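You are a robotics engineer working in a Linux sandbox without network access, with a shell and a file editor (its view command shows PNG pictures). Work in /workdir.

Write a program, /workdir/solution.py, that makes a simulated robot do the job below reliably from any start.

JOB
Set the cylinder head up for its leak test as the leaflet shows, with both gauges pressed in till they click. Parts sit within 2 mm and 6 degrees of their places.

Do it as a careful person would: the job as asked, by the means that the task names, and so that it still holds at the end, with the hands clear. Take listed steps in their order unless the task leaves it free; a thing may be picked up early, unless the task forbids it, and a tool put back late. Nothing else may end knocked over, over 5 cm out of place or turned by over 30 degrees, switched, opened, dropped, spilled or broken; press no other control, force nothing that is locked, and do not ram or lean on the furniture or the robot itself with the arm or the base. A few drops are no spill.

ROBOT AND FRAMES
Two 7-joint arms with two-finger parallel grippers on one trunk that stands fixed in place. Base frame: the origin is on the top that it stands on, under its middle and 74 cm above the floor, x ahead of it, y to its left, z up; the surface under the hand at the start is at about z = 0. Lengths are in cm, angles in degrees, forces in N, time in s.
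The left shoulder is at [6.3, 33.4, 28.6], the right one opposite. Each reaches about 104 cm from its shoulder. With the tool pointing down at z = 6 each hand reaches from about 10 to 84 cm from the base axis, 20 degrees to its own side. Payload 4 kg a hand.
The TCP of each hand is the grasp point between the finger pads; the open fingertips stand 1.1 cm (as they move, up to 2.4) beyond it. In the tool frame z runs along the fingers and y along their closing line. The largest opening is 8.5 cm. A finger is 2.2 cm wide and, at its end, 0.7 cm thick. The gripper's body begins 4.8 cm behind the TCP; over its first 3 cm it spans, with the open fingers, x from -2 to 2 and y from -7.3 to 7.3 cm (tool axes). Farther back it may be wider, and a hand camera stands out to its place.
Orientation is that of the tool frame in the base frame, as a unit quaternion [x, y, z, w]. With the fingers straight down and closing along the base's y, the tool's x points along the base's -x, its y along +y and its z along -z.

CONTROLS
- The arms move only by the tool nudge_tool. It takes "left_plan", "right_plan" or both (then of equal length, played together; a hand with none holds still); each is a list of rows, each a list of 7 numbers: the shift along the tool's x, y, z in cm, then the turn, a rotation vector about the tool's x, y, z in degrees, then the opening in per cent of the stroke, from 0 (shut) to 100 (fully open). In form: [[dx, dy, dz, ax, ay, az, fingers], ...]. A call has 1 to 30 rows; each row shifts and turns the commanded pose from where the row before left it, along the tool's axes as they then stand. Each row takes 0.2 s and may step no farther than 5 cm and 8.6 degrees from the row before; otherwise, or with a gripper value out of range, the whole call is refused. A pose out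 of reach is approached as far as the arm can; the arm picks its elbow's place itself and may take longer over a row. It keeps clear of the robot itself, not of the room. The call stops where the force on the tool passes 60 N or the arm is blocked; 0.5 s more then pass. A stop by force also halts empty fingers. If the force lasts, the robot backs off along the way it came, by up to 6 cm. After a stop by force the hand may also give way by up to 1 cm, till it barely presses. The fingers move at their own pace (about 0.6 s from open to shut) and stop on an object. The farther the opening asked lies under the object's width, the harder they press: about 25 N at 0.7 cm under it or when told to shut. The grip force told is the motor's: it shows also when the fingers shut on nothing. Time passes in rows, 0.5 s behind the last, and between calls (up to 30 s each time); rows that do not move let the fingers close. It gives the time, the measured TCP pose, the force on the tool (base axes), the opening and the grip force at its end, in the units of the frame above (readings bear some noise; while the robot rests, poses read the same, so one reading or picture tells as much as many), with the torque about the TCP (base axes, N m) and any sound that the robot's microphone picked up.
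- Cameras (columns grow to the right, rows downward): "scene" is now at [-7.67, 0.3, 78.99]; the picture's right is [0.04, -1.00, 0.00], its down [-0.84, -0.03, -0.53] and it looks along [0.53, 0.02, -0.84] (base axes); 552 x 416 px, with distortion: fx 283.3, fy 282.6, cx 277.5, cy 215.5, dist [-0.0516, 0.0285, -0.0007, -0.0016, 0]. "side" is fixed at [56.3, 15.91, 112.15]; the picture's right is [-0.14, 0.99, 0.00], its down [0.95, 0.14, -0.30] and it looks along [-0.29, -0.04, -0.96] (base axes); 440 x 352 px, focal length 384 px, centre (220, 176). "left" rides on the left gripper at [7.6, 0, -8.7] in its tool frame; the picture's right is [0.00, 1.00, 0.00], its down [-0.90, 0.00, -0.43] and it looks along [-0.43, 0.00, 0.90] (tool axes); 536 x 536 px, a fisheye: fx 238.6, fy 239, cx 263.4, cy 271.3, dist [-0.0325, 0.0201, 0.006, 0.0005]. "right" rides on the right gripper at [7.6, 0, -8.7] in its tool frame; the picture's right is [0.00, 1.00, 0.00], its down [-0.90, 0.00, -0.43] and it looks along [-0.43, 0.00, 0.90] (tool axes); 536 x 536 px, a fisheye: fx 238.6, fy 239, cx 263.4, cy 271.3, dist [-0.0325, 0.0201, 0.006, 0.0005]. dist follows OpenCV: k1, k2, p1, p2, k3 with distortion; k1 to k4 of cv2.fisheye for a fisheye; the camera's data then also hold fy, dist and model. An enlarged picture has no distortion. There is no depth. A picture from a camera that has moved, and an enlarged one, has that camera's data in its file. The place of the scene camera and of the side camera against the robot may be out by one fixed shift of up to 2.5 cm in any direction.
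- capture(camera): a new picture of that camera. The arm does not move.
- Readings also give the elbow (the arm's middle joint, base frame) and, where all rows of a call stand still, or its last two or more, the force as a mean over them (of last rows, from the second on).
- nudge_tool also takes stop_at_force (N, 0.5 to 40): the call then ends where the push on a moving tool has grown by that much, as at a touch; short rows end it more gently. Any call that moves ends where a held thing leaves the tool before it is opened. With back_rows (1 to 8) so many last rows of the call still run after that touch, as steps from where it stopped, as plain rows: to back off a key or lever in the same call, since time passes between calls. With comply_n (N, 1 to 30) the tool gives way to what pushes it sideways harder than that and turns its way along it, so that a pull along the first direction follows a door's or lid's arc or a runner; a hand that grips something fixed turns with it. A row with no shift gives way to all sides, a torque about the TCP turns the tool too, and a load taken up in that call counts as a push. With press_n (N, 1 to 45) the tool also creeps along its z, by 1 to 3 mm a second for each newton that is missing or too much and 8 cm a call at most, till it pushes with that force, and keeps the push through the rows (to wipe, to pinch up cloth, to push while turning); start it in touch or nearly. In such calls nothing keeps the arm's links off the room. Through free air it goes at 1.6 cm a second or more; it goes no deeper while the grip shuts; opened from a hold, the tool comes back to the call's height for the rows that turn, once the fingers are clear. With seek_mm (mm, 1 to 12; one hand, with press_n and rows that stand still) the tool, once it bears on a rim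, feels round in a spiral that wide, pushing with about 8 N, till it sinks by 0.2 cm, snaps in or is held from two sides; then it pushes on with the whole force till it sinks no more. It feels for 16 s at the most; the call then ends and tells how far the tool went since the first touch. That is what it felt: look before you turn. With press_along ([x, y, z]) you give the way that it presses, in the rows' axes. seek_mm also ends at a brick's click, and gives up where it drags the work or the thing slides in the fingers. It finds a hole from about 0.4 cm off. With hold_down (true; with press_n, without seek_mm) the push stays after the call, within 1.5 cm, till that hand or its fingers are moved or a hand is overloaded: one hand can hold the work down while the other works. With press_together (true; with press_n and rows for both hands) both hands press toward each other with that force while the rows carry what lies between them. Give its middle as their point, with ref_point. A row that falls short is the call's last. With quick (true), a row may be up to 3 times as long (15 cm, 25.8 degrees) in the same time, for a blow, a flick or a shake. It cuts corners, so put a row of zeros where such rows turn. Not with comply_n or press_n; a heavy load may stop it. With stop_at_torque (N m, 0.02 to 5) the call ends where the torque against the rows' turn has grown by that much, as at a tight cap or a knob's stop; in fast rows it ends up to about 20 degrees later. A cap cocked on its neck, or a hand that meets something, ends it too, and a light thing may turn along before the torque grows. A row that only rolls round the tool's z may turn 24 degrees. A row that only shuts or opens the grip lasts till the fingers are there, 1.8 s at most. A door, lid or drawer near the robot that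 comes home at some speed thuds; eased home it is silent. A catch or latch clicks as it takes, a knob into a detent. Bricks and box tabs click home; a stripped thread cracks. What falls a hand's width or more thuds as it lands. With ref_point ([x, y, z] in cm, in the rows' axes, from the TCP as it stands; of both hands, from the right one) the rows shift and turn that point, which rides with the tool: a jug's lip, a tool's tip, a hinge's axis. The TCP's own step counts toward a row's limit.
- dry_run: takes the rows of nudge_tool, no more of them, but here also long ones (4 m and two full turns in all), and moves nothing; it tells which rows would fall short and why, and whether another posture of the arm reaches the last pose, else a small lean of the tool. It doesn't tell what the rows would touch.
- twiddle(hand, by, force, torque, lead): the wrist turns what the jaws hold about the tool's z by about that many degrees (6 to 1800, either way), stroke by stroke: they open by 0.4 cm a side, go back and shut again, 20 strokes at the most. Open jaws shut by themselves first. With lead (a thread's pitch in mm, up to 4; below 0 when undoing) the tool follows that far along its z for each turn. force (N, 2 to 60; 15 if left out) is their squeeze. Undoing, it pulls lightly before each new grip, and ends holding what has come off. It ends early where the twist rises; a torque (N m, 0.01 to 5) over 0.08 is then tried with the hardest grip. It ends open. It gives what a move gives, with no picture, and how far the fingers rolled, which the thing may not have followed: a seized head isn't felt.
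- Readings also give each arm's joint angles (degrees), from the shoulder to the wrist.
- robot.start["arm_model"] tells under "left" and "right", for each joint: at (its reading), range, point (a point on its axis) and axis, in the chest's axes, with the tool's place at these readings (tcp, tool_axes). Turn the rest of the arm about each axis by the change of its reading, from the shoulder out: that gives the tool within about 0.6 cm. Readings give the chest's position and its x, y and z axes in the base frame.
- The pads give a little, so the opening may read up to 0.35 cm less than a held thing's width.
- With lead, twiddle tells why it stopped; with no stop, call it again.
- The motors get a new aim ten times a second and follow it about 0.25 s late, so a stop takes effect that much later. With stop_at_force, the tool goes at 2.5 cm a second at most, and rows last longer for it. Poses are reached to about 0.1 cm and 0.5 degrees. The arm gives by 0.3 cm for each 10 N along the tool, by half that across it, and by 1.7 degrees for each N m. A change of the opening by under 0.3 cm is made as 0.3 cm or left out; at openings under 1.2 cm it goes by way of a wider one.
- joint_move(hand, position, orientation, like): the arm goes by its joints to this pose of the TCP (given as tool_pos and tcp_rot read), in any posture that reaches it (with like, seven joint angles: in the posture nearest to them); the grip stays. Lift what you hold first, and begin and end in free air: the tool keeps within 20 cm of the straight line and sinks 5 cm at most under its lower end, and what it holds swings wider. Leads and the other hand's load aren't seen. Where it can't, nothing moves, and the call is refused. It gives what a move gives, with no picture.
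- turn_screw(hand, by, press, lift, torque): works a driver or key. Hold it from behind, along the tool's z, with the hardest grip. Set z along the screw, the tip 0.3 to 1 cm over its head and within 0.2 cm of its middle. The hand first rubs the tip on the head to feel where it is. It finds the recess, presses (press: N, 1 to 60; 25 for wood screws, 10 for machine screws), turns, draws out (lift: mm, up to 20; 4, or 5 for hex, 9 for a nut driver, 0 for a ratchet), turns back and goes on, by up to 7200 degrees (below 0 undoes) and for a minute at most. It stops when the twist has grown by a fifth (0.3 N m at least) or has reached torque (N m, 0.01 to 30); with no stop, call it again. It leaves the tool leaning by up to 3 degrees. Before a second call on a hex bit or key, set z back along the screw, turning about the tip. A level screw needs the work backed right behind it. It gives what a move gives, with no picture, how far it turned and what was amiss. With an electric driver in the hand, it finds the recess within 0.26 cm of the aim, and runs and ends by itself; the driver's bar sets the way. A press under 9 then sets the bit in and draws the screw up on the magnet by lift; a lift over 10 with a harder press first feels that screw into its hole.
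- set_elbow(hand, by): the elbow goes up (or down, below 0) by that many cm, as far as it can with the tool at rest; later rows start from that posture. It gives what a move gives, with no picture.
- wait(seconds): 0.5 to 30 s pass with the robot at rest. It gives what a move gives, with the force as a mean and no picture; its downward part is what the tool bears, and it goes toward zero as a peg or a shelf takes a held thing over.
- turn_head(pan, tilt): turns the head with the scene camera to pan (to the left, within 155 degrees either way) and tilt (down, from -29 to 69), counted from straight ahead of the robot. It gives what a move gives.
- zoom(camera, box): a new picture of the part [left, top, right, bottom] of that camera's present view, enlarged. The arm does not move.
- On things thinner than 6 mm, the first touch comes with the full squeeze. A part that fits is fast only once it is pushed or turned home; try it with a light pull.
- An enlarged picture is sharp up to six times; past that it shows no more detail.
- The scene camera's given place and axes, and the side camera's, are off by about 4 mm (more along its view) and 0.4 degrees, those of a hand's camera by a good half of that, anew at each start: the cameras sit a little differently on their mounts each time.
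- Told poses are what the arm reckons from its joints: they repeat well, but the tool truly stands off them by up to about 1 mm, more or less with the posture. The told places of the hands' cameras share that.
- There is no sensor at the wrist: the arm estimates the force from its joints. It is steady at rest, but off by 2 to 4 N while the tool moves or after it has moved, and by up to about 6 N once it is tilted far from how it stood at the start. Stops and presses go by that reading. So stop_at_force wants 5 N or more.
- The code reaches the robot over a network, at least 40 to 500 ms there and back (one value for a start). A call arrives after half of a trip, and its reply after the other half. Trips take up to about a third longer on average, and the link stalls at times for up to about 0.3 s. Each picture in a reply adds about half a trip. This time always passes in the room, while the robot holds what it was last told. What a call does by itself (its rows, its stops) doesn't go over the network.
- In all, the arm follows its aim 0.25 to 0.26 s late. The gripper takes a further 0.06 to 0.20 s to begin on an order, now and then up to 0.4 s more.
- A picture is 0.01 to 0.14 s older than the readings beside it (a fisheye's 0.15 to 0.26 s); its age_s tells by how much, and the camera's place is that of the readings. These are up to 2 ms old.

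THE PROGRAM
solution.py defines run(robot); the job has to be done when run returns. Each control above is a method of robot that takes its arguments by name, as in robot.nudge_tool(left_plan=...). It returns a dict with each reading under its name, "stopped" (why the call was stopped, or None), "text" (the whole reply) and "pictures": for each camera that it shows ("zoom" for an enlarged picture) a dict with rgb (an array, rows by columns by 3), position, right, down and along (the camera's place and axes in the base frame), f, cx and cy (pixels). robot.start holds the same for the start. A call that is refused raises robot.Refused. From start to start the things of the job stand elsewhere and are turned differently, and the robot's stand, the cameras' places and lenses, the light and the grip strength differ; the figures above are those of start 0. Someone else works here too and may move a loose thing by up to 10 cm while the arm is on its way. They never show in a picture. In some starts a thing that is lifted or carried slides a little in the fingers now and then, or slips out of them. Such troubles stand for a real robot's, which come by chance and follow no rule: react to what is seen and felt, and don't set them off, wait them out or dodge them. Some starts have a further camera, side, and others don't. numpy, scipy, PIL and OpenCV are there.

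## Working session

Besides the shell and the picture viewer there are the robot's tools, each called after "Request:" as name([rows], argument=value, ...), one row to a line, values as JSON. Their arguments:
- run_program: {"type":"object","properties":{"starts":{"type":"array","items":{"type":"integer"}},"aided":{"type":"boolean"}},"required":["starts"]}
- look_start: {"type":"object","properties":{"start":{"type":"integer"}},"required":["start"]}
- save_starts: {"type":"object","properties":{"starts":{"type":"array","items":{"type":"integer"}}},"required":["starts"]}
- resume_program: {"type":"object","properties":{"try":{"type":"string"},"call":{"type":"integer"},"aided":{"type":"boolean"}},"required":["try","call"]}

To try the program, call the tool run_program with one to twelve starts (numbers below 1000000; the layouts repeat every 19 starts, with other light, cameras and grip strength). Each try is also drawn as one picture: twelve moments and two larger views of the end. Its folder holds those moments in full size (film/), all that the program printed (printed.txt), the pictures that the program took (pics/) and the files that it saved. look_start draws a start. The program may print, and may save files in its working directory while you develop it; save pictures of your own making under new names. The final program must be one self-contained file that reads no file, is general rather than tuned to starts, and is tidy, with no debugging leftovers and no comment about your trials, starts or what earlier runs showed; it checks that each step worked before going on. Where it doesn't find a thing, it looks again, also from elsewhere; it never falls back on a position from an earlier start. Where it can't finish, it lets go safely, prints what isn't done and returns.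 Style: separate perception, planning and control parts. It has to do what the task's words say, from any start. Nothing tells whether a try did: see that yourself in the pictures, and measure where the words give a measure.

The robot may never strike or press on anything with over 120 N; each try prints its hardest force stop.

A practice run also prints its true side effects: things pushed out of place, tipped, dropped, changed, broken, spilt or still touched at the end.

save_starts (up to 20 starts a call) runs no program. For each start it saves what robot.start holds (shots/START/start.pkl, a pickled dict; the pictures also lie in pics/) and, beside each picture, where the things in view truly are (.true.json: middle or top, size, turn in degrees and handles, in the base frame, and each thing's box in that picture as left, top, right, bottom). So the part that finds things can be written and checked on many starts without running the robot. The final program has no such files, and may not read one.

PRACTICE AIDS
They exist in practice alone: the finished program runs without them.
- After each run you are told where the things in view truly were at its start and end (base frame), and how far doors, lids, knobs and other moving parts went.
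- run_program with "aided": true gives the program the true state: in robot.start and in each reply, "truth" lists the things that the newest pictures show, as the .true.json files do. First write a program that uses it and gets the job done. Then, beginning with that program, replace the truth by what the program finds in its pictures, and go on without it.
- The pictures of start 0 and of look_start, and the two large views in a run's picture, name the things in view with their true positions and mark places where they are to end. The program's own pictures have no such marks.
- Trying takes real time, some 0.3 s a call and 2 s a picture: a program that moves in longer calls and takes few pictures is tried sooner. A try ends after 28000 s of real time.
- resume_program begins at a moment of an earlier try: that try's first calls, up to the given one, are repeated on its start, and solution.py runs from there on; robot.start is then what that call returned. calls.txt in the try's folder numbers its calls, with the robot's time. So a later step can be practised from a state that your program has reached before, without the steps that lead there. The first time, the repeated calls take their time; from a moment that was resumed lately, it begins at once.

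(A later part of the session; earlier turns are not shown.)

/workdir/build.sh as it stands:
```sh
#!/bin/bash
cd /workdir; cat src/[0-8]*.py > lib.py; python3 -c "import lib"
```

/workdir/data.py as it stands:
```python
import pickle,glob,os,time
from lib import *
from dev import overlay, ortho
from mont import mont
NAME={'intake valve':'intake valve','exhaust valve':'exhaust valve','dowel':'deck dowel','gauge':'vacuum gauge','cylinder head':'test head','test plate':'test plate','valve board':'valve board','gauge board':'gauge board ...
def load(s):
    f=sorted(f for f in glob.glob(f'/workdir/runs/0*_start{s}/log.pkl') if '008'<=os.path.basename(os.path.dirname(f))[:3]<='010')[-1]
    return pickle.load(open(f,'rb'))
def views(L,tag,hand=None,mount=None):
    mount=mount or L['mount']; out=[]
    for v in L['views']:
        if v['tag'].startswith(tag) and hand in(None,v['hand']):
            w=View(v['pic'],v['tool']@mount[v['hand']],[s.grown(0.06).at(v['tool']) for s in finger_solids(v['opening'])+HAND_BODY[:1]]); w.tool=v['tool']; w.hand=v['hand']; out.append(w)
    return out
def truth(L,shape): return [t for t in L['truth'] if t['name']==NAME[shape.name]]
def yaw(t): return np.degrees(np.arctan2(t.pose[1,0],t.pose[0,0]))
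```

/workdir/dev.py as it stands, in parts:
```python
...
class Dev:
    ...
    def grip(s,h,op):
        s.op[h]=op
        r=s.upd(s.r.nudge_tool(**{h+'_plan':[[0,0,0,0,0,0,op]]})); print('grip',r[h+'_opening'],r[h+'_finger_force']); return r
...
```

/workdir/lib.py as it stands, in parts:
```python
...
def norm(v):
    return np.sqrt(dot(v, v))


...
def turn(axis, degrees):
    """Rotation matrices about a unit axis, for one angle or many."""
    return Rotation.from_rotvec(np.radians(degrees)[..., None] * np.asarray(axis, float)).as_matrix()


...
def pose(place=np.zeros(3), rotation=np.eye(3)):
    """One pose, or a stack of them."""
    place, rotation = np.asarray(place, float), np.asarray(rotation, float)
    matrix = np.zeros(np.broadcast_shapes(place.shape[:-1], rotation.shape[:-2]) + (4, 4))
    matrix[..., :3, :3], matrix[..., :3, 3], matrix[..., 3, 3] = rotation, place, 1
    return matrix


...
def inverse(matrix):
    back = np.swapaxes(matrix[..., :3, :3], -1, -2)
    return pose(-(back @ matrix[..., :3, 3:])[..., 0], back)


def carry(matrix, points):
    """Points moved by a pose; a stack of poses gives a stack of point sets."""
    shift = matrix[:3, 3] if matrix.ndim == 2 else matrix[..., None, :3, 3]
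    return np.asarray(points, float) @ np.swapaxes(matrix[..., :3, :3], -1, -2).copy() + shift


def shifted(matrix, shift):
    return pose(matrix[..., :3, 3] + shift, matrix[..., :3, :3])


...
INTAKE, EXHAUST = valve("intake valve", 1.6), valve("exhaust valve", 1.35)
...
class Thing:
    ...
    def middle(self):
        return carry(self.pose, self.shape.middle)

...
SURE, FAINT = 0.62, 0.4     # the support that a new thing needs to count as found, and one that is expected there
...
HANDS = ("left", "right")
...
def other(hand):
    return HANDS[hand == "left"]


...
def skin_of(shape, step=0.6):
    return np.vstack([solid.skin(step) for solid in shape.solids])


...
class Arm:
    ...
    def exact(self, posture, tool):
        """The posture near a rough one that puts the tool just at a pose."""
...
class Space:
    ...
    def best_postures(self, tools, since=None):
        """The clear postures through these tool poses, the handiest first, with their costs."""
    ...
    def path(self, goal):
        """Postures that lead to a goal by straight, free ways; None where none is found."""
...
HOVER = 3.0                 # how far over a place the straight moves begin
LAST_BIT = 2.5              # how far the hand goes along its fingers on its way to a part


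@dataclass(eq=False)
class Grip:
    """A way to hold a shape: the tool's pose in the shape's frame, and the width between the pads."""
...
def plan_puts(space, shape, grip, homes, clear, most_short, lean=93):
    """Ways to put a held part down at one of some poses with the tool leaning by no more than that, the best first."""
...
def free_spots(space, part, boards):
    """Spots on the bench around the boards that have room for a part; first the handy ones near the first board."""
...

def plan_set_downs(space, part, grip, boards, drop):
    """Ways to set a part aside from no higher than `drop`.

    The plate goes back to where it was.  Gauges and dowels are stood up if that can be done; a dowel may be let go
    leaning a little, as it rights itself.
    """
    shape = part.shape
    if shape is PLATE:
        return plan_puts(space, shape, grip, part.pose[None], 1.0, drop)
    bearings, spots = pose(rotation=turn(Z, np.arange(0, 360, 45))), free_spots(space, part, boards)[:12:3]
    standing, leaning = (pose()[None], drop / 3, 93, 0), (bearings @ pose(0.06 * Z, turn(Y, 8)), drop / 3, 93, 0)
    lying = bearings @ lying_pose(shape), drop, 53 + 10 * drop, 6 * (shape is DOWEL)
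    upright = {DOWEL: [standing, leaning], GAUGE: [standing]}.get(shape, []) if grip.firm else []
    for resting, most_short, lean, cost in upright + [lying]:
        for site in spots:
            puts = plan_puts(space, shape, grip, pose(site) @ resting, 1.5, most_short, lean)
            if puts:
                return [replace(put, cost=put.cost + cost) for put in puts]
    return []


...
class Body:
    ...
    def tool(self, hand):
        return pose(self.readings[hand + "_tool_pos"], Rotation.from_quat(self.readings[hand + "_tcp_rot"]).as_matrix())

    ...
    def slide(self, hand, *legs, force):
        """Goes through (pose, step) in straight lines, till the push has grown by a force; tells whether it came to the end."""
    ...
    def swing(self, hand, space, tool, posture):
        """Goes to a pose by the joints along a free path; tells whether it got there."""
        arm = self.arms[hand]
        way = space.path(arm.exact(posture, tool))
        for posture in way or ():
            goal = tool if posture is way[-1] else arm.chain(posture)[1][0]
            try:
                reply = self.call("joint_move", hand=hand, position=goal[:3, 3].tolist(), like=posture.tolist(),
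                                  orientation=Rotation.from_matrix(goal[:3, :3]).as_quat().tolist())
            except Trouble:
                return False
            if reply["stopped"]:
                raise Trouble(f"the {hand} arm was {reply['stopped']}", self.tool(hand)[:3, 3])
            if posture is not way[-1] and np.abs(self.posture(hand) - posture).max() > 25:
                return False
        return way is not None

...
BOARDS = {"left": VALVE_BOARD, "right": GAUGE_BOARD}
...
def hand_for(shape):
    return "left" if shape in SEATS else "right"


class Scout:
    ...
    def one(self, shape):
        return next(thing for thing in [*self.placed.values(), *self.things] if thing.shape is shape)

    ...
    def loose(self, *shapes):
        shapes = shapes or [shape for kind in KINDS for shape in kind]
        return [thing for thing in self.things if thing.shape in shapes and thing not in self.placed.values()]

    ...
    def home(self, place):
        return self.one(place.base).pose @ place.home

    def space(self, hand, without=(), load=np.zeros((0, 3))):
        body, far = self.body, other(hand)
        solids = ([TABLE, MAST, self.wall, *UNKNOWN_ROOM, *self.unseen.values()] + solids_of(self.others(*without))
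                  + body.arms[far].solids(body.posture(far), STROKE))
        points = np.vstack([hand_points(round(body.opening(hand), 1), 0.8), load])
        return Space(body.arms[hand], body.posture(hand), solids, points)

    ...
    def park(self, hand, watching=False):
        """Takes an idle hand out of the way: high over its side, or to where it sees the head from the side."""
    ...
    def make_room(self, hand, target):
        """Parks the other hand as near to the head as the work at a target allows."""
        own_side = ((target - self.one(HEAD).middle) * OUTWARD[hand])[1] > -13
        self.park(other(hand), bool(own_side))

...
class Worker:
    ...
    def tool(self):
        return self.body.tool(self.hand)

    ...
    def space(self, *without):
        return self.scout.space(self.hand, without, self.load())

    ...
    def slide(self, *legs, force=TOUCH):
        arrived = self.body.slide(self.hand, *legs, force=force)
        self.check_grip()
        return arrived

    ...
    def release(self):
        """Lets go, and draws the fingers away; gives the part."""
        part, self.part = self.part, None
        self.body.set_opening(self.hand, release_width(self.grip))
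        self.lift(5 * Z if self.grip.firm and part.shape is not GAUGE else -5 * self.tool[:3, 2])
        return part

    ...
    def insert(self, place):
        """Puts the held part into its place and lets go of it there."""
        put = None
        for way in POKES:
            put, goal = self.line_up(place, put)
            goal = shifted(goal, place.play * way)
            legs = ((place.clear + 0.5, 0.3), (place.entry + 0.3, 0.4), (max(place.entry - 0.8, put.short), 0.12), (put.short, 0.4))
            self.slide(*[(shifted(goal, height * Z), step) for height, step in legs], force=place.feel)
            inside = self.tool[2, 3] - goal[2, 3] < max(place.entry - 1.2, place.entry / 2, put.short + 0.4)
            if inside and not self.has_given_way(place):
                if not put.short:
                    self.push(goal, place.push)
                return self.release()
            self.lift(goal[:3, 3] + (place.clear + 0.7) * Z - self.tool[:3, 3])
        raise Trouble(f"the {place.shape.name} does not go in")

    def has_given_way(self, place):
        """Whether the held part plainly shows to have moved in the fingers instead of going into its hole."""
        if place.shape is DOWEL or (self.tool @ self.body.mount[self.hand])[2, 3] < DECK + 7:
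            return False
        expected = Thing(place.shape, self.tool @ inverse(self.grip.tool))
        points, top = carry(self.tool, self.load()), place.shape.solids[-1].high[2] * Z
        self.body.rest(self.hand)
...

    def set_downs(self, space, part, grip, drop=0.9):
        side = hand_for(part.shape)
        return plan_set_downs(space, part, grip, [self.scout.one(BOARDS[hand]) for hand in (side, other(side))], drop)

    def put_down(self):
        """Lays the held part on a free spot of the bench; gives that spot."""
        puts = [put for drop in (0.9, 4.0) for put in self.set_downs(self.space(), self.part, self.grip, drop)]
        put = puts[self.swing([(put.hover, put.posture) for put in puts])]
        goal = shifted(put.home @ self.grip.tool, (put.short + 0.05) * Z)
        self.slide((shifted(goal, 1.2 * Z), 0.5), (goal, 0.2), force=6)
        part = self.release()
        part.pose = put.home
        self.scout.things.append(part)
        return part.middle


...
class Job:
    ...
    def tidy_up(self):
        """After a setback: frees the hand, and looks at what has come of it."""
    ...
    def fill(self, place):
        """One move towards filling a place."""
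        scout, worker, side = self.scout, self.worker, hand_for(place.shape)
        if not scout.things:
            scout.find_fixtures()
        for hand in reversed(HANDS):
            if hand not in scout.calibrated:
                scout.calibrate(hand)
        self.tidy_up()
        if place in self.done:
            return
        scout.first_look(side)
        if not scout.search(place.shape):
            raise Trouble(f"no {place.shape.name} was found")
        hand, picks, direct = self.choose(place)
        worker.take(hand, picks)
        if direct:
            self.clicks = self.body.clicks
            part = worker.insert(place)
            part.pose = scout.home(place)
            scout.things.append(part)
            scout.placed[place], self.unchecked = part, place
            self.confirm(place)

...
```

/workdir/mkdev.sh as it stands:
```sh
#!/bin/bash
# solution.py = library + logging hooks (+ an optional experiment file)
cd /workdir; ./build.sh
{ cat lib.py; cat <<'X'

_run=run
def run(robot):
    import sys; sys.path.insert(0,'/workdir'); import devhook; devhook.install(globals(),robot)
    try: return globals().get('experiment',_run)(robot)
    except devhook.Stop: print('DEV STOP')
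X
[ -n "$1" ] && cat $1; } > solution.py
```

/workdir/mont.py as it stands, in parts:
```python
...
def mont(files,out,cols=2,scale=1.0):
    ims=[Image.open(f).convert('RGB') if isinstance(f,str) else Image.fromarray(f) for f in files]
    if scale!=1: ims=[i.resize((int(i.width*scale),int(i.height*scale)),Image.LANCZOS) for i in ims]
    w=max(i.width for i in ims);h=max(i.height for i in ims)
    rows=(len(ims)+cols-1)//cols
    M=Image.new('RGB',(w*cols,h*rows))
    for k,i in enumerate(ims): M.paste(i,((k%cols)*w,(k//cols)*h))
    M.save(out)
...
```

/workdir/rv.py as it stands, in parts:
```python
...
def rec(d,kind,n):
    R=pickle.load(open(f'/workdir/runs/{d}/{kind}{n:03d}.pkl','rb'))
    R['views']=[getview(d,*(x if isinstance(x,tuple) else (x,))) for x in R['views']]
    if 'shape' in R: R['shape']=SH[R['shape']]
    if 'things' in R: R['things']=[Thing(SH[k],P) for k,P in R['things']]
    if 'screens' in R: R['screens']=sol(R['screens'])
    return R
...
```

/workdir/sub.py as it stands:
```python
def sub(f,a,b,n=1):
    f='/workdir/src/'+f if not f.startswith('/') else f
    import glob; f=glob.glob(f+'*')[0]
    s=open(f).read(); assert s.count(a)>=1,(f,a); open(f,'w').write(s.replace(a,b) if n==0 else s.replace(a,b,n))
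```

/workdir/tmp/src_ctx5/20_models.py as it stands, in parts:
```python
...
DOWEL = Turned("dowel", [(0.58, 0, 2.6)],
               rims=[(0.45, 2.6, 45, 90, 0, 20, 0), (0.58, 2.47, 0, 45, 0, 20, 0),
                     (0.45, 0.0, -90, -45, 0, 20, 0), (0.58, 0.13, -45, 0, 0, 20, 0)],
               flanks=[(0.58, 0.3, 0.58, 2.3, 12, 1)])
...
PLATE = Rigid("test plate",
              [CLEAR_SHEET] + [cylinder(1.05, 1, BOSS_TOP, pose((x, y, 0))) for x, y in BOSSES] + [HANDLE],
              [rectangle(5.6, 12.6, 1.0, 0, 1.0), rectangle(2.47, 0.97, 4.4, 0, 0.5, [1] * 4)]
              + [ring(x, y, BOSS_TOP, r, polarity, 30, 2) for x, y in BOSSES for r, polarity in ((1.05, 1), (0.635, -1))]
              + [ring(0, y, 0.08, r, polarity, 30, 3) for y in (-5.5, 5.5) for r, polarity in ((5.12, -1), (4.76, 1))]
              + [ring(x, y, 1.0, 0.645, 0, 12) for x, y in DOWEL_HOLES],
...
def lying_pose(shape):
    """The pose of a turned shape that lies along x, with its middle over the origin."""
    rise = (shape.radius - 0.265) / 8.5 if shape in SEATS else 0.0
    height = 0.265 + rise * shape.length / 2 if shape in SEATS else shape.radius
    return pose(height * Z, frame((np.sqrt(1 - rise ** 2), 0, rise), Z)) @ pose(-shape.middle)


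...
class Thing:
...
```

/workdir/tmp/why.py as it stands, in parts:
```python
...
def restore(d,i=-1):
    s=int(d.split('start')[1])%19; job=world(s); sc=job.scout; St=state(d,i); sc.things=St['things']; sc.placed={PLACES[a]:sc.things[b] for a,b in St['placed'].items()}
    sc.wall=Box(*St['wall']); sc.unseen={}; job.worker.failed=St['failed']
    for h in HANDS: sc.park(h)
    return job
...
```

```bash
cd /workdir; cat src/40_finding.py
```

```text
# =============================================================================
# Perception: finding the things of the job
# =============================================================================

SURE, FAINT = 0.62, 0.4     # the support that a new thing needs to count as found, and one that is expected there


def best_of(things):
    return max(things, key=lambda thing: thing.score)


def flat_poses(low, high, step, yaws):
    x, y, yaw = grid(spread(low[0], high[0], step), spread(low[1], high[1], step), yaws).T
    return pose(np.stack([x, y, 0 * x], 1), turn(Z, yaw))


def screens_of(things):
    """The solids that are bulky enough to hide what is behind them."""
    return [solid.grown(-0.12) for thing in things
            for solid in (thing.solids(opaque=True) if thing.shape in (HEAD, PLATE) else thing.solids()[-1:])]


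def find_fixture(views, shape, low, high, things):
    """The best fit of a large thing that stands flat on the bench between two corners, beside the known things."""
    screens = screens_of(things)
    views = [view.but() for view in views] + [view.reddened() for view in views if shape in HOLES]
    seeds = flat_poses(low, high, 1.5, np.arange(-30, 31, 6) if shape is LEAFLET else np.arange(-90, 90, 7.5))
    seeds = seeds[clearance(carry(seeds, shape.edges[::4, :3]), solids_of(things), 1).min(1) > -0.7]
    poses = climb(views, shape, seeds, 0.8, (1, 1, 0, 0, 0, 4), screens, keep=20)[:4]
    return best_of(fit(views, shape, guess, (1, 1, 0.02, 0.05, 0.05, 3), screens, (0.8, 0.5, 0.35)) for guess in poses)


def calibrate(views, head):
    """The correction of a hand camera's mount, and the head, from views of the head in different poses.

    The head is tried both ways round: its intake seats are the wider ones.
    """
    doubt, results = np.array([0.2, 0.2, 0.2, 0.3, 0.3, 0.3, 0.5, 0.5, 0.03, 0.05, 0.05, 1.0]), []
    for guess in head.pose @ pose(rotation=turn(Z, [0, 180])):
        def arrange(x):
            return [(view.camera @ small_pose(x[:6]), guess @ about_middle(HEAD, x[6:])) for view in views]

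        x = align(arrange, [(view, HEAD, ()) for view in views], doubt, (0.6, 0.4, 0.3, 0.2, 0.1, 0.06))
        score = np.mean([support([view], HEAD, view.camera @ inverse(camera) @ where, within=0.08)
                         for view, (camera, where) in zip(views, arrange(x))])
        results.append((small_pose(x[:6]), Thing(HEAD, arrange(x)[0][1], score)))
    return max(results, key=lambda result: result[1].score)


def deck_colour(views, head):
    points = carry(head.pose, grid([-5.8, 5.8], spread(-10, 10, 2), [DECK]))
    return np.median(np.vstack([view.colours(points) for view in views]), 0)


def resting_places(middle, reach, step, solids):
    """Points around a place on the bench and on the solids' tops."""
    places = grid(spread(-reach, reach, step), spread(-reach, reach, step), [0])
    places = places[norm(places) < reach] + middle * (1, 1, 0)
    found = [places]
    for solid in solids:
        back = inverse(solid.where)
        enter, leave = solid.passage(carry(back, places + 50 * Z), back[:3, :3] @ -Z)
        found.append((places + (50 - enter)[:, None] * Z)[enter < leave])
    places = np.vstack(found)
    places = places[places[:, 2] < middle[2] + 4]
    return places[clearance(places + 0.3 * Z, solids, 1) > 0.1]


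def rods(views, middle, reach, solids):
    """Points in free space where the edges in all views agree on a straight line, and its direction there."""
    points = grid(spread(-reach, reach, 0.4), spread(-reach, reach, 0.4), np.arange(0.5, 7, 0.4)) + middle

    def grain(view, points):
        return view.grain(view.project(points)[:, None], 0.3 * view.scale(middle))[:, 0, :2]

    strength = sum(norm(grain(view, points)) for view in views)
    points = points[np.argsort(-strength)[:len(points) // 6]]
    points = points[clearance(points, solids, 1) > 0.15]
    planes = strength = 0
    for view in views:
        vector, flat = grain(view, points), (view.project(points) - view.centre) / view.f
        across = np.arctan2(vector[:, 1], vector[:, 0]) / 2
        across = np.stack([np.cos(across), np.sin(across)], 1)
        normal = unit(np.c_[across, -np.sum(across * flat, 1)]) @ view.camera[:3, :3].T
        planes = planes + norm(vector)[:, None, None] ** 2 * normal[:, :, None] * normal[:, None]
        strength = strength + norm(vector) ** 2
    misfit, directions = np.linalg.eigh(planes)
    order = np.argsort(25 * misfit[:, 0] - strength)
    _, first = np.unique(np.floor(points[order] / 1.2), axis=0, return_index=True)
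    chosen = order[np.sort(first)[:1000]]
    return points[chosen], directions[chosen, :, 0]


def busy(views, points, blur, share):
    """The share of the points around which the views show the most edges."""
    strength = sum(view.grain(view.project(points)[:, None], blur * view.scale(points.mean(0)))[:, 0, 2]
                   for view in views)
    return points[np.argsort(-strength)[:int(share * len(points)) + 1]]


def guesses(views, shape, middle, reach, things):
    """Likely poses of a part that is in no hole: standing, upside down, lying or leaning."""
    solids, screens = solids_of(thing for thing in things if isinstance(thing.shape, Rigid)), screens_of(things)
    views = [view.without(things) for view in views]
    if shape is PLATE:
        places = resting_places(middle, reach, 1.3, solids)
        seeds = pose(places[:, None], turn(Z, np.arange(0, 180, 7.5))).reshape(-1, 4, 4)
        return climb(views, shape, seeds, 0.7, (0.8, 0.8, 0.6, 4, 4, 4), keep=20)
    places, half, free = resting_places(middle, reach, 0.35, solids), shape.length / 2, (0.3, 0.3, 0.4, 5, 5, 0)
    middles = busy(views, places + shape.length * Z, shape.radius, 0.25) - half * Z
    families = [(pose(middles - half * Z), free, 20), (pose(middles + half * Z, turn(X, 180)), free, 10)]
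    rise, height, girth = (0.13, 0.85, 0.3) if shape in SEATS else (0.0, shape.radius, shape.radius)
    middles = busy(views, places + height * Z, girth, 0.08)
    ways = unit(turn(Z, np.arange(0, 180 if shape is DOWEL else 360, 12 if shape in SEATS else 22.5)) @ X + rise * Z)
    families.append((np.concatenate([pose(middles - half * way, frame(way, Z)) for way in ways]), (0, .3, .4, 5, 0, 0), 25))
    if shape in SEATS:
        points, ways = rods(views, middle, reach, solids)
        steep = (np.abs(ways[:, 2]) > 0.25) | (points[:, 2] > 1.6)
        families.append((np.concatenate([pose(points - along * side * ways, frame(side * ways))[steep]
                                         for side in (1, -1) for along in np.arange(1, 7, 0.7)]), free, 30))
    return np.concatenate([climb(views, shape, seeds, 0.3, freedom, screens, keep) for seeds, freedom, keep in families])


def overlap(a, b):
    """How deep one thing's core lies in the other."""
    def depth(a, b):
        core = np.linspace((0, 0, 0.3), 2 * a.shape.middle - 0.3 * Z, 12)
        return 0.3 - clearance(carry(a.pose, core), b.solids(), 1).min()
    return max(depth(a, b), depth(b, a))


def holes_of(things):
    return [hole for thing in things if thing.shape in HOLES for hole in carry(thing.pose, HOLES[thing.shape])]


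def hole_of(part, things):
    """The bottom of the hole in a board that a part stands in, if it does."""
    foot = part.middle - part.shape.middle[2] * part.axis * (np.sign(part.axis[2]) if part.shape is DOWEL else 1)
    return next((hole for hole in holes_of(things) if norm(hole - foot) < 0.8), None)


def is_taken(part, things):
    """Whether another part is already known to be there."""
    rivals = [thing for thing in things if isinstance(thing.shape, Turned) or thing.shape is part.shape]
    return any(overlap(part, thing) > 0.4 for thing in rivals)


def is_borne(part, things):
    """Whether a part could be at rest there: not inside a fixture, and not far from what might bear it."""
    skin = carry(part.pose, skin_of(part.shape, 0.6))
    fixed = [thing for thing in things if isinstance(thing.shape, Rigid) and thing.shape is not LEAFLET]
    lowest = skin[:, 2].min()
    ports = [cylinder(1.5, 5, DECK, thing.pose @ pose((x, y, 0)))
             for thing in fixed if thing.shape is HEAD for seats in SEATS.values() for x, y in seats]
    in_hole = hole_of(part, things) is not None or clearance(part.pose[:3, 3], ports) < 0
    nearest = clearance(skin, solids_of(fixed), 2).min()
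    leaflet = clearance(skin, solids_of(thing for thing in things if thing.shape is LEAFLET), 2)
    return lowest > -0.5 and np.median(leaflet) > 1.0 and (in_hole or nearest > -0.5 and min(lowest, nearest) < 0.7)


def settled(part, things):
    """The part's pose let down exactly into its hole or onto the bench, where it all but lies or stands there."""
    shape, axis, hole = part.shape, part.axis, hole_of(part, things)
    if shape is PLATE:
        return part.pose
    if hole is not None:
        middle = part.middle * (1, 1, 0) + hole[2] * Z + shape.middle
        return pose(middle, frame(Z if shape is DOWEL else axis)) @ pose(-shape.middle)
    lying = Thing(shape, pose(rotation=frame(Z, axis + 1e-6 * X)) @ lying_pose(shape))
    for way, height, within in ((lying.axis, lying.middle[2], 4),
                                (np.sign(axis[2]) * Z, shape.length / 2, 2 + 12 / shape.length ** 1.5)):
        if angle(axis, way) < within and abs(part.middle[2] - height) < 0.3:
            middle = part.middle * (1, 1, 0) + height * Z
            return pose(middle, least_turn(axis, way) @ part.pose[:3, :3]) @ pose(-shape.middle)
    return part.pose


def shine(views, part, screens):
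    """From 1 for a valve of bright steel to -1 for a blued one."""
    points = carry(part.pose, np.vstack([np.linspace(0.6 * Z, 8.2 * Z, 16), circle(8.8 * Z, 0.8)]))
    screens = screens + [part.solids()[-1].grown(-0.03)]
    warmth = np.concatenate([view.colours(points, screens) / view.metal @ (4, 0, -3) for view in views])
    return np.clip((np.percentile(warmth, 70) - 0.45) / 0.3, -1, 1) if len(warmth) else 0.0


def refit(views, shapes, guess, things, tries=8):
    """The likeliest part of these alike shapes near a guessed pose."""
    screens, random = screens_of(things), np.random.default_rng(0)
    doubt, found = np.array([0.4, 0.4, 0.4, 5, 5, 3]), []
    for attempt in range(tries):
        shape = shapes[attempt % len(shapes)]
        if attempt >= len(shapes):
            if not 0.25 < best_of(found).score < 0.8:
                break
            guess = best_of(found).pose @ about_middle(shape, 0.7 * doubt * random.normal(size=6))
        part = fit(views, shape, guess, doubt, screens)
        part.score -= 0.25 * (not is_borne(part, things)) + is_taken(part, things)
        found.append(part)
    if len(shapes) == 1:
        return best_of(found)
    intake, exhaust = (best_of(part for part in found if part.shape is shape) for shape in (INTAKE, EXHAUST))
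    lead = intake.score - exhaust.score + 0.12 * shine(views, best_of(found), screens)
    return replace(intake if lead > 0 else exhaust, score=best_of(found).score, margin=abs(lead))


def sift(views, shapes, poses, things):
    """The sure parts near guessed poses; the best ones are taken first, and rule out what they overlap."""
    found = []
    for part in sorted([refit(views, shapes, guess, things, len(shapes)) for guess in poses], key=lambda p: -p.score):
        if part.score > 0.3 and not is_taken(part, found):
            part = refit(views, shapes, part.pose, things + found, 12)
            if part.score > SURE:
                found.append(replace(part, pose=settled(part, things)))
    return found


def find_parts(views, wanted, middle, reach, things):
    """Parts of alike shapes around a place, beside the things that are known; `wanted` tells how many of each.

    Parts on top of the head are looked for only around a place that is up there.
    """
    shapes = list(wanted)
    holes = [pose(hole) for hole in holes_of(things) if shapes[0] is not PLATE and norm((hole - middle)[:2]) < reach]
    found = sift(views, shapes, holes, things)
    for shape in shapes + shapes[:1]:
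        if len(found) < sum(wanted.values()):
            parts = sift(views, shapes, guesses(views, shape, middle, reach, things + found), things + found)
            found += [part for part in parts if part.middle[2] < middle[2] + 9.5]
    return found


def spot(view, part, things):
    """A known part as one close view shows it; its height and lean are trusted more than its place."""
    return fit([view], part.shape, part.pose, (0.3, 0.3, 0.04, 0.7, 0.7, 3), screens_of(things), about=pose(part.middle))


def register(view, thing, screens):
    """The view with its camera set right by a thing whose place is known, and how well that shows in it."""
    shifts = grid(spread(-0.36, 0.36, 0.06), spread(-0.36, 0.36, 0.06), [0])
    scores = rough_scores([view], thing.shape, shifted(thing.pose, shifts), 0.05, view.robot + screens, 1)
    doubt, likeliest = (0.2, 0.2, 0.06, 0.1, 0.1, 0.3), shifts[np.argmax(scores - 0.3 * dot(shifts, shifts))]
    seen = best_of(fit([view], thing.shape, shifted(thing.pose, shift), doubt, screens, (0.12, 0.1, 0.06))
                   for shift in (0 * Z, likeliest))
    return view.moved(thing.pose @ inverse(seen.pose)) if seen.score > FAINT else view, seen.score


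def in_hand(views, shape, guess, pads):
    """A held part near where it was last seen; failing that, after it has slid and turned between the pads."""
    doubt, random = np.array([0.3, 0.1, 0.3, 2, 5, 2]), np.random.default_rng(0)
    best = fit(views, shape, guess, doubt * (0.3 if len(views) == 1 else 0.7), (), (0.3, 0.2, 0.1, 0.06), about=pads)
    for scatter in (1, 2.5, 6):
        if best.score > 0.7:
            break
        moves = small_pose(random.normal(size=(int(600 * scatter), 6)) * scatter * doubt * (1, 0.2, 1, 0.5, 1.5, 0.5))
        seeds = pads @ moves @ inverse(pads) @ guess
        scores = sum(rough_scores([view], shape, seeds, 0.12, view.robot, 1) for view in views)
        slid = best_of(fit(views, shape, seed, doubt, (), (0.3, 0.2, 0.1, 0.06), about=pads)
                       for seed in distinct(shape, seeds, scores, 0.3, 8)[0])
        if slid.score > best.score + 0.08:
            best = slid
    return best


def in_place(views, shape, home, highest, screens):
    """The part that stands at its home or straight over it; the first view looks down on it."""
    found = [fit(views, shape, shifted(home, height * Z), (0.08, 0.08, 0.3, 1, 1, 0.5), screens, (0.25, 0.15, 0.1, 0.06))
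             for height in spread(0, highest, 0.4)]
    best = max(found, key=lambda part: part.score - 0.15 * (part.pose[2, 3] > home[2, 3] + 0.2))
    if shape in SEATS and fit(views[:1], EMPTY_SEAT, home, (0.1, 0.1, 0.02, 0.1, 0.1, 0.1), (), (0.15, 0.08)).score > 0.55:
        best.score = 0.0
    return best
```

```bash
cd /workdir; python3 -c "
from mont import mont; import cv2
mont([cv2.imread('runs/020_start12/o%03d.jpg'%n)[...,::-1] for n in (62,68,69)],'tmp/a.png',3,1)
"; cat mont.py
```

```text
import sys
from PIL import Image
def mont(files,out,cols=2,scale=1.0):
    ims=[Image.open(f).convert('RGB') if isinstance(f,str) else Image.fromarray(f) for f in files]
    if scale!=1: ims=[i.resize((int(i.width*scale),int(i.height*scale)),Image.LANCZOS) for i in ims]
    w=max(i.width for i in ims);h=max(i.height for i in ims)
    rows=(len(ims)+cols-1)//cols
    M=Image.new('RGB',(w*cols,h*rows))
    for k,i in enumerate(ims): M.paste(i,((k%cols)*w,(k//cols)*h))
    M.save(out)
if __name__=='__main__':
    mont(sys.argv[4:],sys.argv[1],int(sys.argv[2]),float(sys.argv[3]))
```

View /workdir/tmp/a.png

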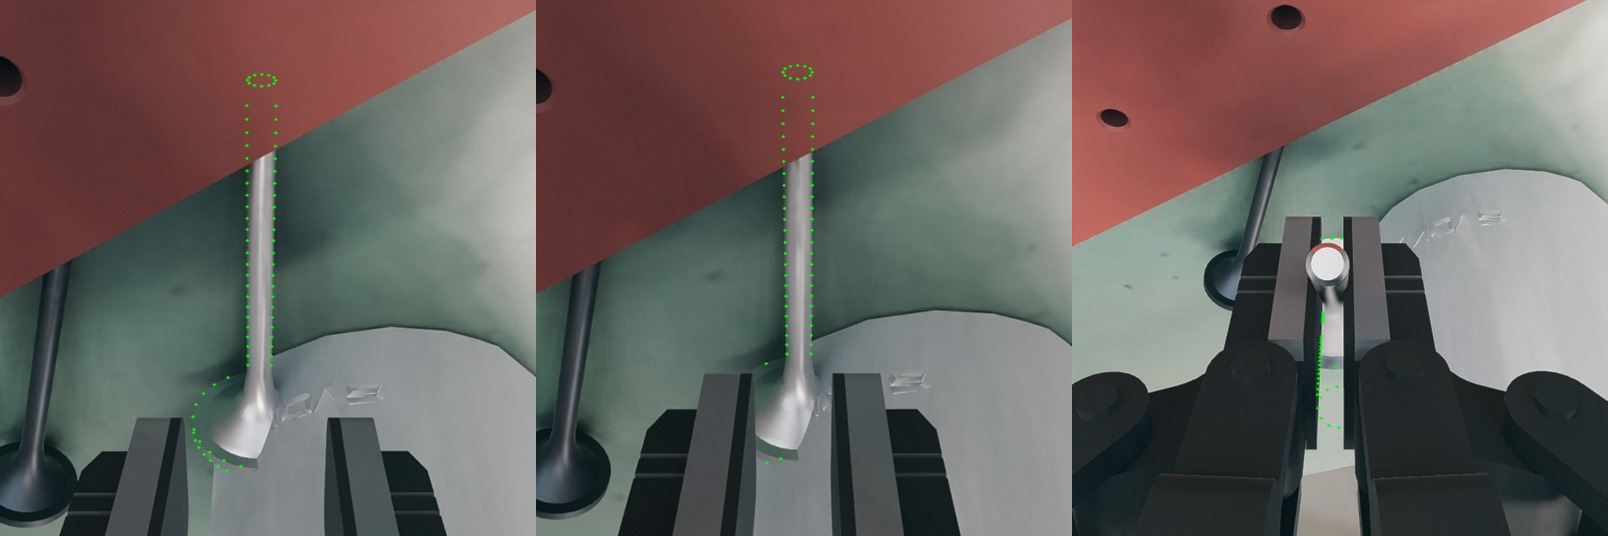

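```bash
cd /workdir; cat src/20_models.py | sed -n 60,199p; cat sub.py
```

```text
        self.rims = np.array([(r, z, low, high, polarity, group, a) for r, z, low, high, polarity, count, group in rims
                              for a in np.linspace(0, 2 * np.pi, count, endpoint=False)])
        self.flanks = np.array([(r, z, (r0 - r1) / (z1 - z0), group, side) for r0, z0, r1, z1, count, group in flanks
                                for side in (1, -1) for r, z in np.linspace((r0, z0), (r1, z1), count)])
        self.groups = np.union1d(self.rims[:, 5], self.flanks[:, 3])

    def outline(self, eyes, every=1):
        away, height, bearing = norm(eyes[..., :2]), eyes[..., 2], np.arctan2(eyes[..., 1], eyes[..., 0])

        r, z, low, high, polarity, rim_group, a = self.rims[::every].T
        c, s, one = np.cos(a + bearing), np.sin(a + bearing), np.ones_like(away)
        rim_points, rim_tangents = np.stack([r * c, r * s, z * one], -1), np.stack([-s, c, 0 * c], -1)
        facing = [np.cos(slope) * (away * np.cos(a) - r) + np.sin(slope) * (height - z) > 0
                  for slope in np.radians([low, high])]

        r, z, taper, flank_group, side = self.flanks[::every].T
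        cosine = (r - taper * (height - z)) / (away + 1e-9)
        a = bearing + side * np.arccos(np.clip(cosine, -1, 1))
        c, s = np.cos(a), np.sin(a)
        flank_points = np.stack([r * c, r * s, z * one], -1)
        flank_tangents = np.stack([-taper * c, -taper * s, np.ones_like(c)], -1)

        points = np.concatenate([rim_points, flank_points], 1)
        visible = np.concatenate([facing[0] | facing[1], np.abs(cosine) < 0.9], 1)
        return (points, np.concatenate([rim_tangents, flank_tangents], 1), np.r_[polarity, 0 * r],
                np.r_[rim_group, flank_group], visible & ~hidden(points, eyes, self.covers))


def valve(name, radius):
    return Turned(name, [(0.28, 0, 8.8), (0.7, 7.8, 8.8), (radius, 8.4, 8.8)],
                  rims=[(radius, 8.79, 0, 90, 0, 40, 1), (radius, 8.5, -90, 0, 0, 24, 1),
                        (0.25, 0.02, -90, -5, 0, 12, 2)],
                  flanks=[(0.265, 0.5, 0.265, 3.4, 12, 2), (0.265, 3.7, 0.265, 6.8, 12, 0)])


INTAKE, EXHAUST = valve("intake valve", 1.6), valve("exhaust valve", 1.35)

TWIN = {INTAKE: EXHAUST, EXHAUST: INTAKE}

DOWEL = Turned("dowel", [(0.58, 0, 2.6)],
               rims=[(0.45, 2.6, 45, 90, 0, 20, 0), (0.58, 2.47, 0, 45, 0, 20, 0),
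                     (0.45, 0.0, -90, -45, 0, 20, 0), (0.58, 0.13, -45, 0, 0, 20, 0)],
               flanks=[(0.58, 0.3, 0.58, 2.3, 12, 1)])

GAUGE = Turned("gauge", [(0.48, 0, 1.4), (0.85, 1.4, 2.4), (2.1, 2.4, 4.6)],
               rims=[(1.85, 4.61, 85, 90, 1, 40, 0), (2.08, 4.4, 0, 45, 0, 32, 0),
                     (2.08, 2.6, -45, 0, 0, 32, 1), (0.47, 0.1, -45, 0, 0, 8, 1)],
               flanks=[(2.08, 2.8, 2.08, 4.2, 8, 1), (0.47, 0.2, 0.47, 1.2, 5, 1)])

# The head's frame lies on the table under its middle, x towards the intake side.
DECK, SEAT, GUIDE = 10.6, 10.24, 8.17
SEATS = {shape: [(x, y) for y in (-7.55, -3.45, 3.45, 7.55)] for shape, x in ((INTAKE, 2.05), (EXHAUST, -2.05))}
DOWEL_HOLES = [(4.0, -11.4), (-4.0, 11.4)]
HEAD = Rigid("cylinder head", [block(6.55, 12.55, 0, DECK), block(7.5, 14, 0, 1.6)],
             [rectangle(6.55, 12.5, DECK, 1, 0.45)]
             + [ring(x, y, DECK, 0.7, -1, 20) for x, y in DOWEL_HOLES]
             + [ring(x, y, SEAT, shape.radius + 0.16, -1, 24, 1) for shape in SEATS for x, y in SEATS[shape]]
             + [ring(0, y, DECK, 4.67, -1, 30, 1) for y in (-5.5, 5.5)], middle=DECK)

# What shows of a valve guide in an empty seat, in the frame of the valve that belongs there.
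EMPTY_SEAT = Rigid("empty seat", [], [ring(0, 0, GUIDE - 1.6, radius, 0, 24) for radius in (0.7, 0.45)], middle=GUIDE - 1.6)

# The plate's frame lies in its underside, y along its length.
BOSSES, BOSS_TOP = [(0, -6.2), (0, 6.2)], 2.6
CLEAR_SHEET, HANDLE = block(5.6, 12.6, 0, 1.0), block(2.5, 1.0, 1.0, 4.5)
PLATE = Rigid("test plate",
              [CLEAR_SHEET] + [cylinder(1.05, 1, BOSS_TOP, pose((x, y, 0))) for x, y in BOSSES] + [HANDLE],
              [rectangle(5.6, 12.6, 1.0, 0, 1.0), rectangle(2.47, 0.97, 4.4, 0, 0.5, [1] * 4)]
              + [ring(x, y, BOSS_TOP, r, polarity, 30, 2) for x, y in BOSSES for r, polarity in ((1.05, 1), (0.635, -1))]
              + [ring(0, y, 0.08, r, polarity, 30, 3) for y in (-5.5, 5.5) for r, polarity in ((5.12, -1), (4.76, 1))]
              + [ring(x, y, 1.0, 0.645, 0, 12) for x, y in DOWEL_HOLES],
              covers=[HANDLE.grown(-0.15)], middle=1.0)

VALVE_BOARD = Rigid("valve board", [block(6, 10.5, 0, 3.4)], [rectangle(6, 10.5, 3.4, 0, 0.6, range(4))], middle=3.4)
GAUGE_BOARD = Rigid("gauge board", [block(10.5, 13.5, 0, 1.4)], [rectangle(10.5, 13.5, 1.4, 0, 0.8, range(4))],
                    middle=1.4)
HOLES = {VALVE_BOARD: [(x, y, 0.4) for x in (-3, 3) for y in (-7.8, -2.6, 2.6, 7.8)],
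         GAUGE_BOARD: [(-7 * side, y * side, 0.4) for side in (1, -1) for y in (10, 5.5, -1, -8.5)]}

# The leaflet leans back like an easel and faces -x.
LEAFLET = Rigid("leaflet", [block(9.7, 21, 0, 0.5), Box((0, -21, 0), (9, 21, 30.5), pose((-9.6, 0, 0), turn(Y, 29.2)))],
                [polygon([(-9.5, 21, 0.1), (-9.5, -21, 0.1), (5.3, -21, 26.5), (5.3, 21, 26.5)], 0, 1.0, (0, 1, 0, 2))])


def lying_pose(shape):
    """The pose of a turned shape that lies along x, with its middle over the origin."""
    rise = (shape.radius - 0.265) / 8.5 if shape in SEATS else 0.0
    height = 0.265 + rise * shape.length / 2 if shape in SEATS else shape.radius
    return pose(height * Z, frame((np.sqrt(1 - rise ** 2), 0, rise), Z)) @ pose(-shape.middle)


@dataclass(eq=False)
class Thing:
    shape: object
    pose: np.ndarray
    score: float = 0.0          # how well the pictures bear it out
    margin: float = 1.0         # how much likelier its shape is than the one that looks like it

    @property
    def middle(self):
        return carry(self.pose, self.shape.middle)

    @property
    def axis(self):
        return self.pose[:3, 2]

    def solids(self, opaque=False):
        """Its solids, or only those that cannot be seen through."""
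        return [solid.at(self.pose) for solid in self.shape.solids if not opaque or solid is not CLEAR_SHEET]


def solids_of(things):
    return [solid for thing in things for solid in thing.solids()]


# The hand, in the tool's frame.
STROKE, PAD_LENGTH, PAD_HALF = 8.5, 3.75, 1.1


def fingertip(opening):
    """How far the fingertips stand beyond the TCP; they swing on links as they open."""
    return np.sqrt(5.71 ** 2 - (opening / 2 - 0.49) ** 2) - 3.28


def finger_solids(opening):
    inner, tip = opening / 2, fingertip(opening)
    knuckle = np.array([0, inner + 2.7, tip - 4.4])
    link = np.array([0, 5.8 + 0.13 * opening, tip - 8.8 - 0.15 * opening]) - knuckle
    finger = [Box((-PAD_HALF, inner, tip - PAD_LENGTH), (PAD_HALF, inner + 0.7, tip)),
              Box((-0.75, inner + 0.7, tip - PAD_LENGTH), (0.75, inner + 1.25, tip - 0.6)),
              Box((-1.5, inner, tip - 5.5), (1.5, inner + 2.9, tip - PAD_LENGTH + 0.15)),
              block(1.4, 0.8, -0.6, norm(link) + 0.6, pose(knuckle, frame(link, X)))]
    return finger + [solid.at(pose(rotation=turn(Z, 180))) for solid in finger]


PALM = block(2.0, 3.2, -7, -4.4)
HAND_BODY = [PALM, block(2.0, 4.4, -10.3, -6.5), cylinder(3.9, -17, -10.2),
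             Box((-6, -1.6, -12.5), (-3.2, 1.6, -8.5)), Box((6, -1.6, -12.1), (10.1, 1.6, -8.4)),
             Box((3.5, -4.8, -17.4), (8.3, 4.8, -14.3))]

def sub(f,a,b,n=1):
    f='/workdir/src/'+f if not f.startswith('/') else f
    import glob; f=glob.glob(f+'*')[0]
    s=open(f).read(); assert s.count(a)>=1,(f,a); open(f,'w').write(s.replace(a,b) if n==0 else s.replace(a,b,n))
```

```bash
cd /workdir; cp -r src tmp/src_ctx6; export OMP_NUM_THREADS=1
cat > tmp/t40.py <<'E'
import sys; sys.path.insert(0,'/workdir'); sys.path.insert(0,'/workdir/tmp')
from why import *
from rv import rec
job=restore('020_start12'); sc=job.scout; w=job.worker; b=job.body
print([(t.shape.name[0],t.middle.round(1).tolist()) for t in sc.things])
R=rec('020_start12','h',69); v=R['views'][0]; T=v.tool
part=min(sc.loose(INTAKE),key=lambda p:norm(p.middle-(13.6,31.8,1)))
hand='right'; sc.make_room(hand,part.middle); sc.things.remove(part); part.pose=R['pose']
sp=sc.space(hand); q=sp.best_postures([T])[0][0,0]; q=b.arms[hand].exact(q,T)
X_=b.readings; X_[hand+'_joint angles']=q; X_[hand+'_tool_pos']=T[:3,3]; X_[hand+'_tcp_rot']=Rotation.from_matrix(T[:3,:3]).as_quat(); X_[hand+'_opening']=0.53
w.hand,w.part,w.grip=hand,part,Grip(inverse(R['pose'])@T,0.53,0,False)
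print(w.grip.tool, R['pose'][:3,2], T[:3,:3])
sp=w.space()
for drop in(0.9,4.0):
    puts=w.set_downs(sp,part,w.grip,drop); print(drop,len(puts))
    for put in puts: print(put.hover[:3,3],put.hover[:3,2],put.short,sp.path(b.arms[hand].exact(put.posture,put.hover)) is not None)
E
python3 tmp/t40.py
```

```text
[('c', [22.6, 4.9, 10.6]), ('v', [23.9, 33.6, 3.4]), ('g', [27.2, -29.1, 1.4]), ('l', [50.6, 13.7, -0.0]), ('e', [26.9, 31.1, 4.8]), ('e', [13.8, 38.0, 0.8]), ('e', [24.8, 47.6, 0.8]), ('i', [13.7, 31.8, 1.0]), ('i', [24.6, -2.6, 6.0]), ('i', [24.6, 1.5, 6.0]), ('i', [24.6, 8.4, 6.0]), ('t', [31.2, -29.3, 2.4]), ('g', [20.2, -29.6, 2.7]), ('g', [19.7, -37.1, 2.7]), ('d', [20.8, -18.6, 1.7]), ('d', [22.2, -11.5, 1.3]), ('e', [30.3, -5.0, 1.4]), ('e', [30.3, 7.9, 3.6])]
[[ 0.87  0.04  0.49  0.3 ]
 [-0.04  1.   -0.01 -0.1 ]
 [-0.49 -0.02  0.87  2.82]
 [ 0.    0.    0.    1.  ]] [-0.65  0.47 -0.6 ] [[ 0.75 -0.57 -0.34]
 [-0.52 -0.82  0.23]
 [-0.41 -0.   -0.91]]
0.9 0
4.0 0
```

```bash
cd /workdir; export OMP_NUM_THREADS=1; sed -n 1,59p src/20_models.py | grep -n "length\|class " ; python3 - <<'E'
from sub import sub
sub('60','''def plan_set_downs(space, part, grip, boards, drop):''','''def plan_hanging_puts(space, part, grip, boards):
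    """Ways to let go of a part that has turned in the fingers, as it hangs and with its lowest point on the bench."""
    hanging = Thing(part.shape, pose(rotation=turn(Y, 180)) @ inverse(grip.tool))
    foot = hanging.middle * (1, 1, 0) + carry(hanging.pose, skin_of(part.shape, 0.3))[:, 2].min() * Z
    resting = BEARINGS @ shifted(hanging.pose, -foot)
    puts = (plan_puts(space, part.shape, grip, pose(site) @ resting, 1.5, 3.0, 40)
            for site in free_spots(space, part, boards)[::3])
    return next(filter(None, puts), [])


def plan_set_downs(space, part, grip, boards, drop):''')
sub('60','''    bearings, spots = pose(rotation=turn(Z, np.arange(0, 360, 45))), free_spots(space, part, boards)[:12:3]
    standing, leaning = (pose()[None], drop / 3, 93, 0), (bearings @ pose(0.06 * Z, turn(Y, 8)), drop / 3, 93, 0)
    lying = bearings @ lying_pose(shape), drop, 53 + 10 * drop, 6 * (shape is DOWEL)''','''    spots = free_spots(space, part, boards)[:12:3]
    standing, leaning = (pose()[None], drop / 3, 93, 0), (BEARINGS @ pose(0.06 * Z, turn(Y, 8)), drop / 3, 93, 0)
    lying = BEARINGS @ lying_pose(shape), drop, 53 + 10 * drop, 6 * (shape is DOWEL)''')
sub('60','''LAST_BIT = 2.5              # how far the hand goes along its fingers on its way to a part
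''','''LAST_BIT = 2.5              # how far the hand goes along its fingers on its way to a part
BEARINGS = pose(rotation=turn(Z, np.arange(0, 360, 45)))        # the ways round in which a part is set aside
''')
sub('85','''    def set_downs(self, space, part, grip, drop=0.9):
        side = hand_for(part.shape)
        return plan_set_downs(space, part, grip, [self.scout.one(BOARDS[hand]) for hand in (side, other(side))], drop)
''','''    def set_downs(self, space, part, grip, drop=0.9):
        return plan_set_downs(space, part, grip, self.scout.boards_for(part), drop)
''')
sub('85','''        puts = [put for drop in (0.9, 4.0) for put in self.set_downs(self.space(), self.part, self.grip, drop)]
        put = puts''','''        space, part = self.space(), self.part
        puts = [put for drop in (0.9, 4.0) for put in self.set_downs(space, part, self.grip, drop)]
        if part.shape is not PLATE:
            puts += plan_hanging_puts(space, part, self.grip, self.scout.boards_for(part))
        put = puts''')
sub('85','''        part = self.release()
        part.pose = put.home
        self.scout.things.append(part)
        return part.middle
''','''        self.release()
        part.pose = put.home
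        self.scout.things.append(part)
        return part.middle

    def let_down(self):
        """Lowers the held part, wherever it is, till it touches something, and lets go."""
        self.slide((shifted(self.tool, -self.tool[2, 3] * Z), 0.4), force=6)
        self.release()
''')
sub('85','''        try:
            self.tidy_up()
            for hand in HANDS:
                self.scout.park(hand)
        except Trouble as trouble:
            print("Setback:", trouble)
''','''        steps = [self.tidy_up, lambda: self.worker.part and self.worker.let_down(),
                 *(functools.partial(self.scout.park, hand) for hand in HANDS)]
        for step in steps:
            try:
                step()
            except Trouble as trouble:
                print("Setback:", trouble)
''')
sub('80','''    def space(self, hand, without''','''    def boards_for(self, part):
        """Both boards, first the one on the side where a part belongs."""
        side = hand_for(part.shape)
        return [self.one(BOARDS[hand]) for hand in (side, other(side))]

    def space(self, hand, without''')
sub('40','''            found += [part for part in parts if part.middle[2] < middle[2] + 9.5]
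    return found
''','''            found += [part for part in parts if part.middle[2] < middle[2] + 9.5]
    found.sort(key=lambda part: -part.score)
    return [part for rank, part in enumerate(found) if rank < sum(wanted.values()) or part.score > SURE + 0.12]
''')
sub('70','''f"the {hand} arm was {reply['stopped']}"''','''f"the {hand} arm did not arrive: {reply['stopped']}"''')
E
./build.sh; cat >> tmp/t40.py <<'E'
t=time.time(); puts=plan_hanging_puts(sp,part,w.grip,sc.boards_for(part)); print(time.time()-t)
for put in puts: print(put.home[:3,3],put.home[:3,2],put.hover[:3,3],put.hover[:3,2],put.short,sp.path(b.arms[hand].exact(put.posture,put.hover)) is not None)
E
python3 tmp/t40.py | tail -7; grep -h "Setback" runs/0[12]*/printed.txt | sort | uniq -c | sort -rn | head -30
```

```text
31:class Rigid:
46:class Turned:
57:        self.radius, _, self.length = sections[-1]
59:        self.middle = self.length / 2 * Z
4.0 0
0.7312707901000977
[ 47.92 -29.15   8.46] [ 0.02  0.49 -0.87] [ 48.06 -28.04  10.35] [ 0.  0. -1.] 0.0 True
[ 46.42 -28.47   8.46] [ 0.36  0.33 -0.87] [ 47.24 -27.73  10.34] [-0.08  0.1  -0.99] 0.0 True
[ 46.42 -28.47   8.46] [ 0.36  0.33 -0.87] [ 47.31 -27.78  10.35] [ 0.  0. -1.] 0.0 True
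[ 47.92 -29.15   8.46] [ 0.02  0.49 -0.87] [ 48.14 -28.01  10.36] [ 0.13  0.01 -0.99] 0.0 True
[ 49.47 -28.58   8.46] [-0.33  0.36 -0.87] [ 48.78 -27.69  10.35] [-0.  0. -1.] 0.0 True
     14 Setback: no exhaust valve can be gripped
     12 Setback: no dowel can be gripped
      6 Setback: the right arm finds no free way
      6 Setback: the intake valve slipped out
      6 Setback: the exhaust valve slipped out
      6 Setback: no test plate can be gripped
      6 Setback: no intake valve can be gripped
      5 Setback: the left arm was stopped: stopped (left hand): the held thing left the tool; the commanded pose is now the measured one
      4 Setback: the exhaust valve does not show in the hand
      3 Setback: the intake valve is not where it was
      2 Setback: the right arm was stopped (right hand): the held thing left the tool; the commanded pose is now the measured one
      1 Setback: the test plate slipped out
      1 Setback: the test plate is not where it was
      1 Setback: the right arm was stopped: stopped (right hand): the held thing left the tool; the commanded pose is now the measured one
      1 Setback: the left arm was stopped (left hand): the held thing left the tool; the commanded pose is now the measured one
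      1 Setback: the intake valve was not gripped
      1 Setback: the intake valve does not go in
      1 Setback: the exhaust valve is not where it was
      1 Setback: the dowel slipped out
```

```bash
cd /workdir; export OMP_NUM_THREADS=1; ./mkdev.sh
```

```text
(no output)
```

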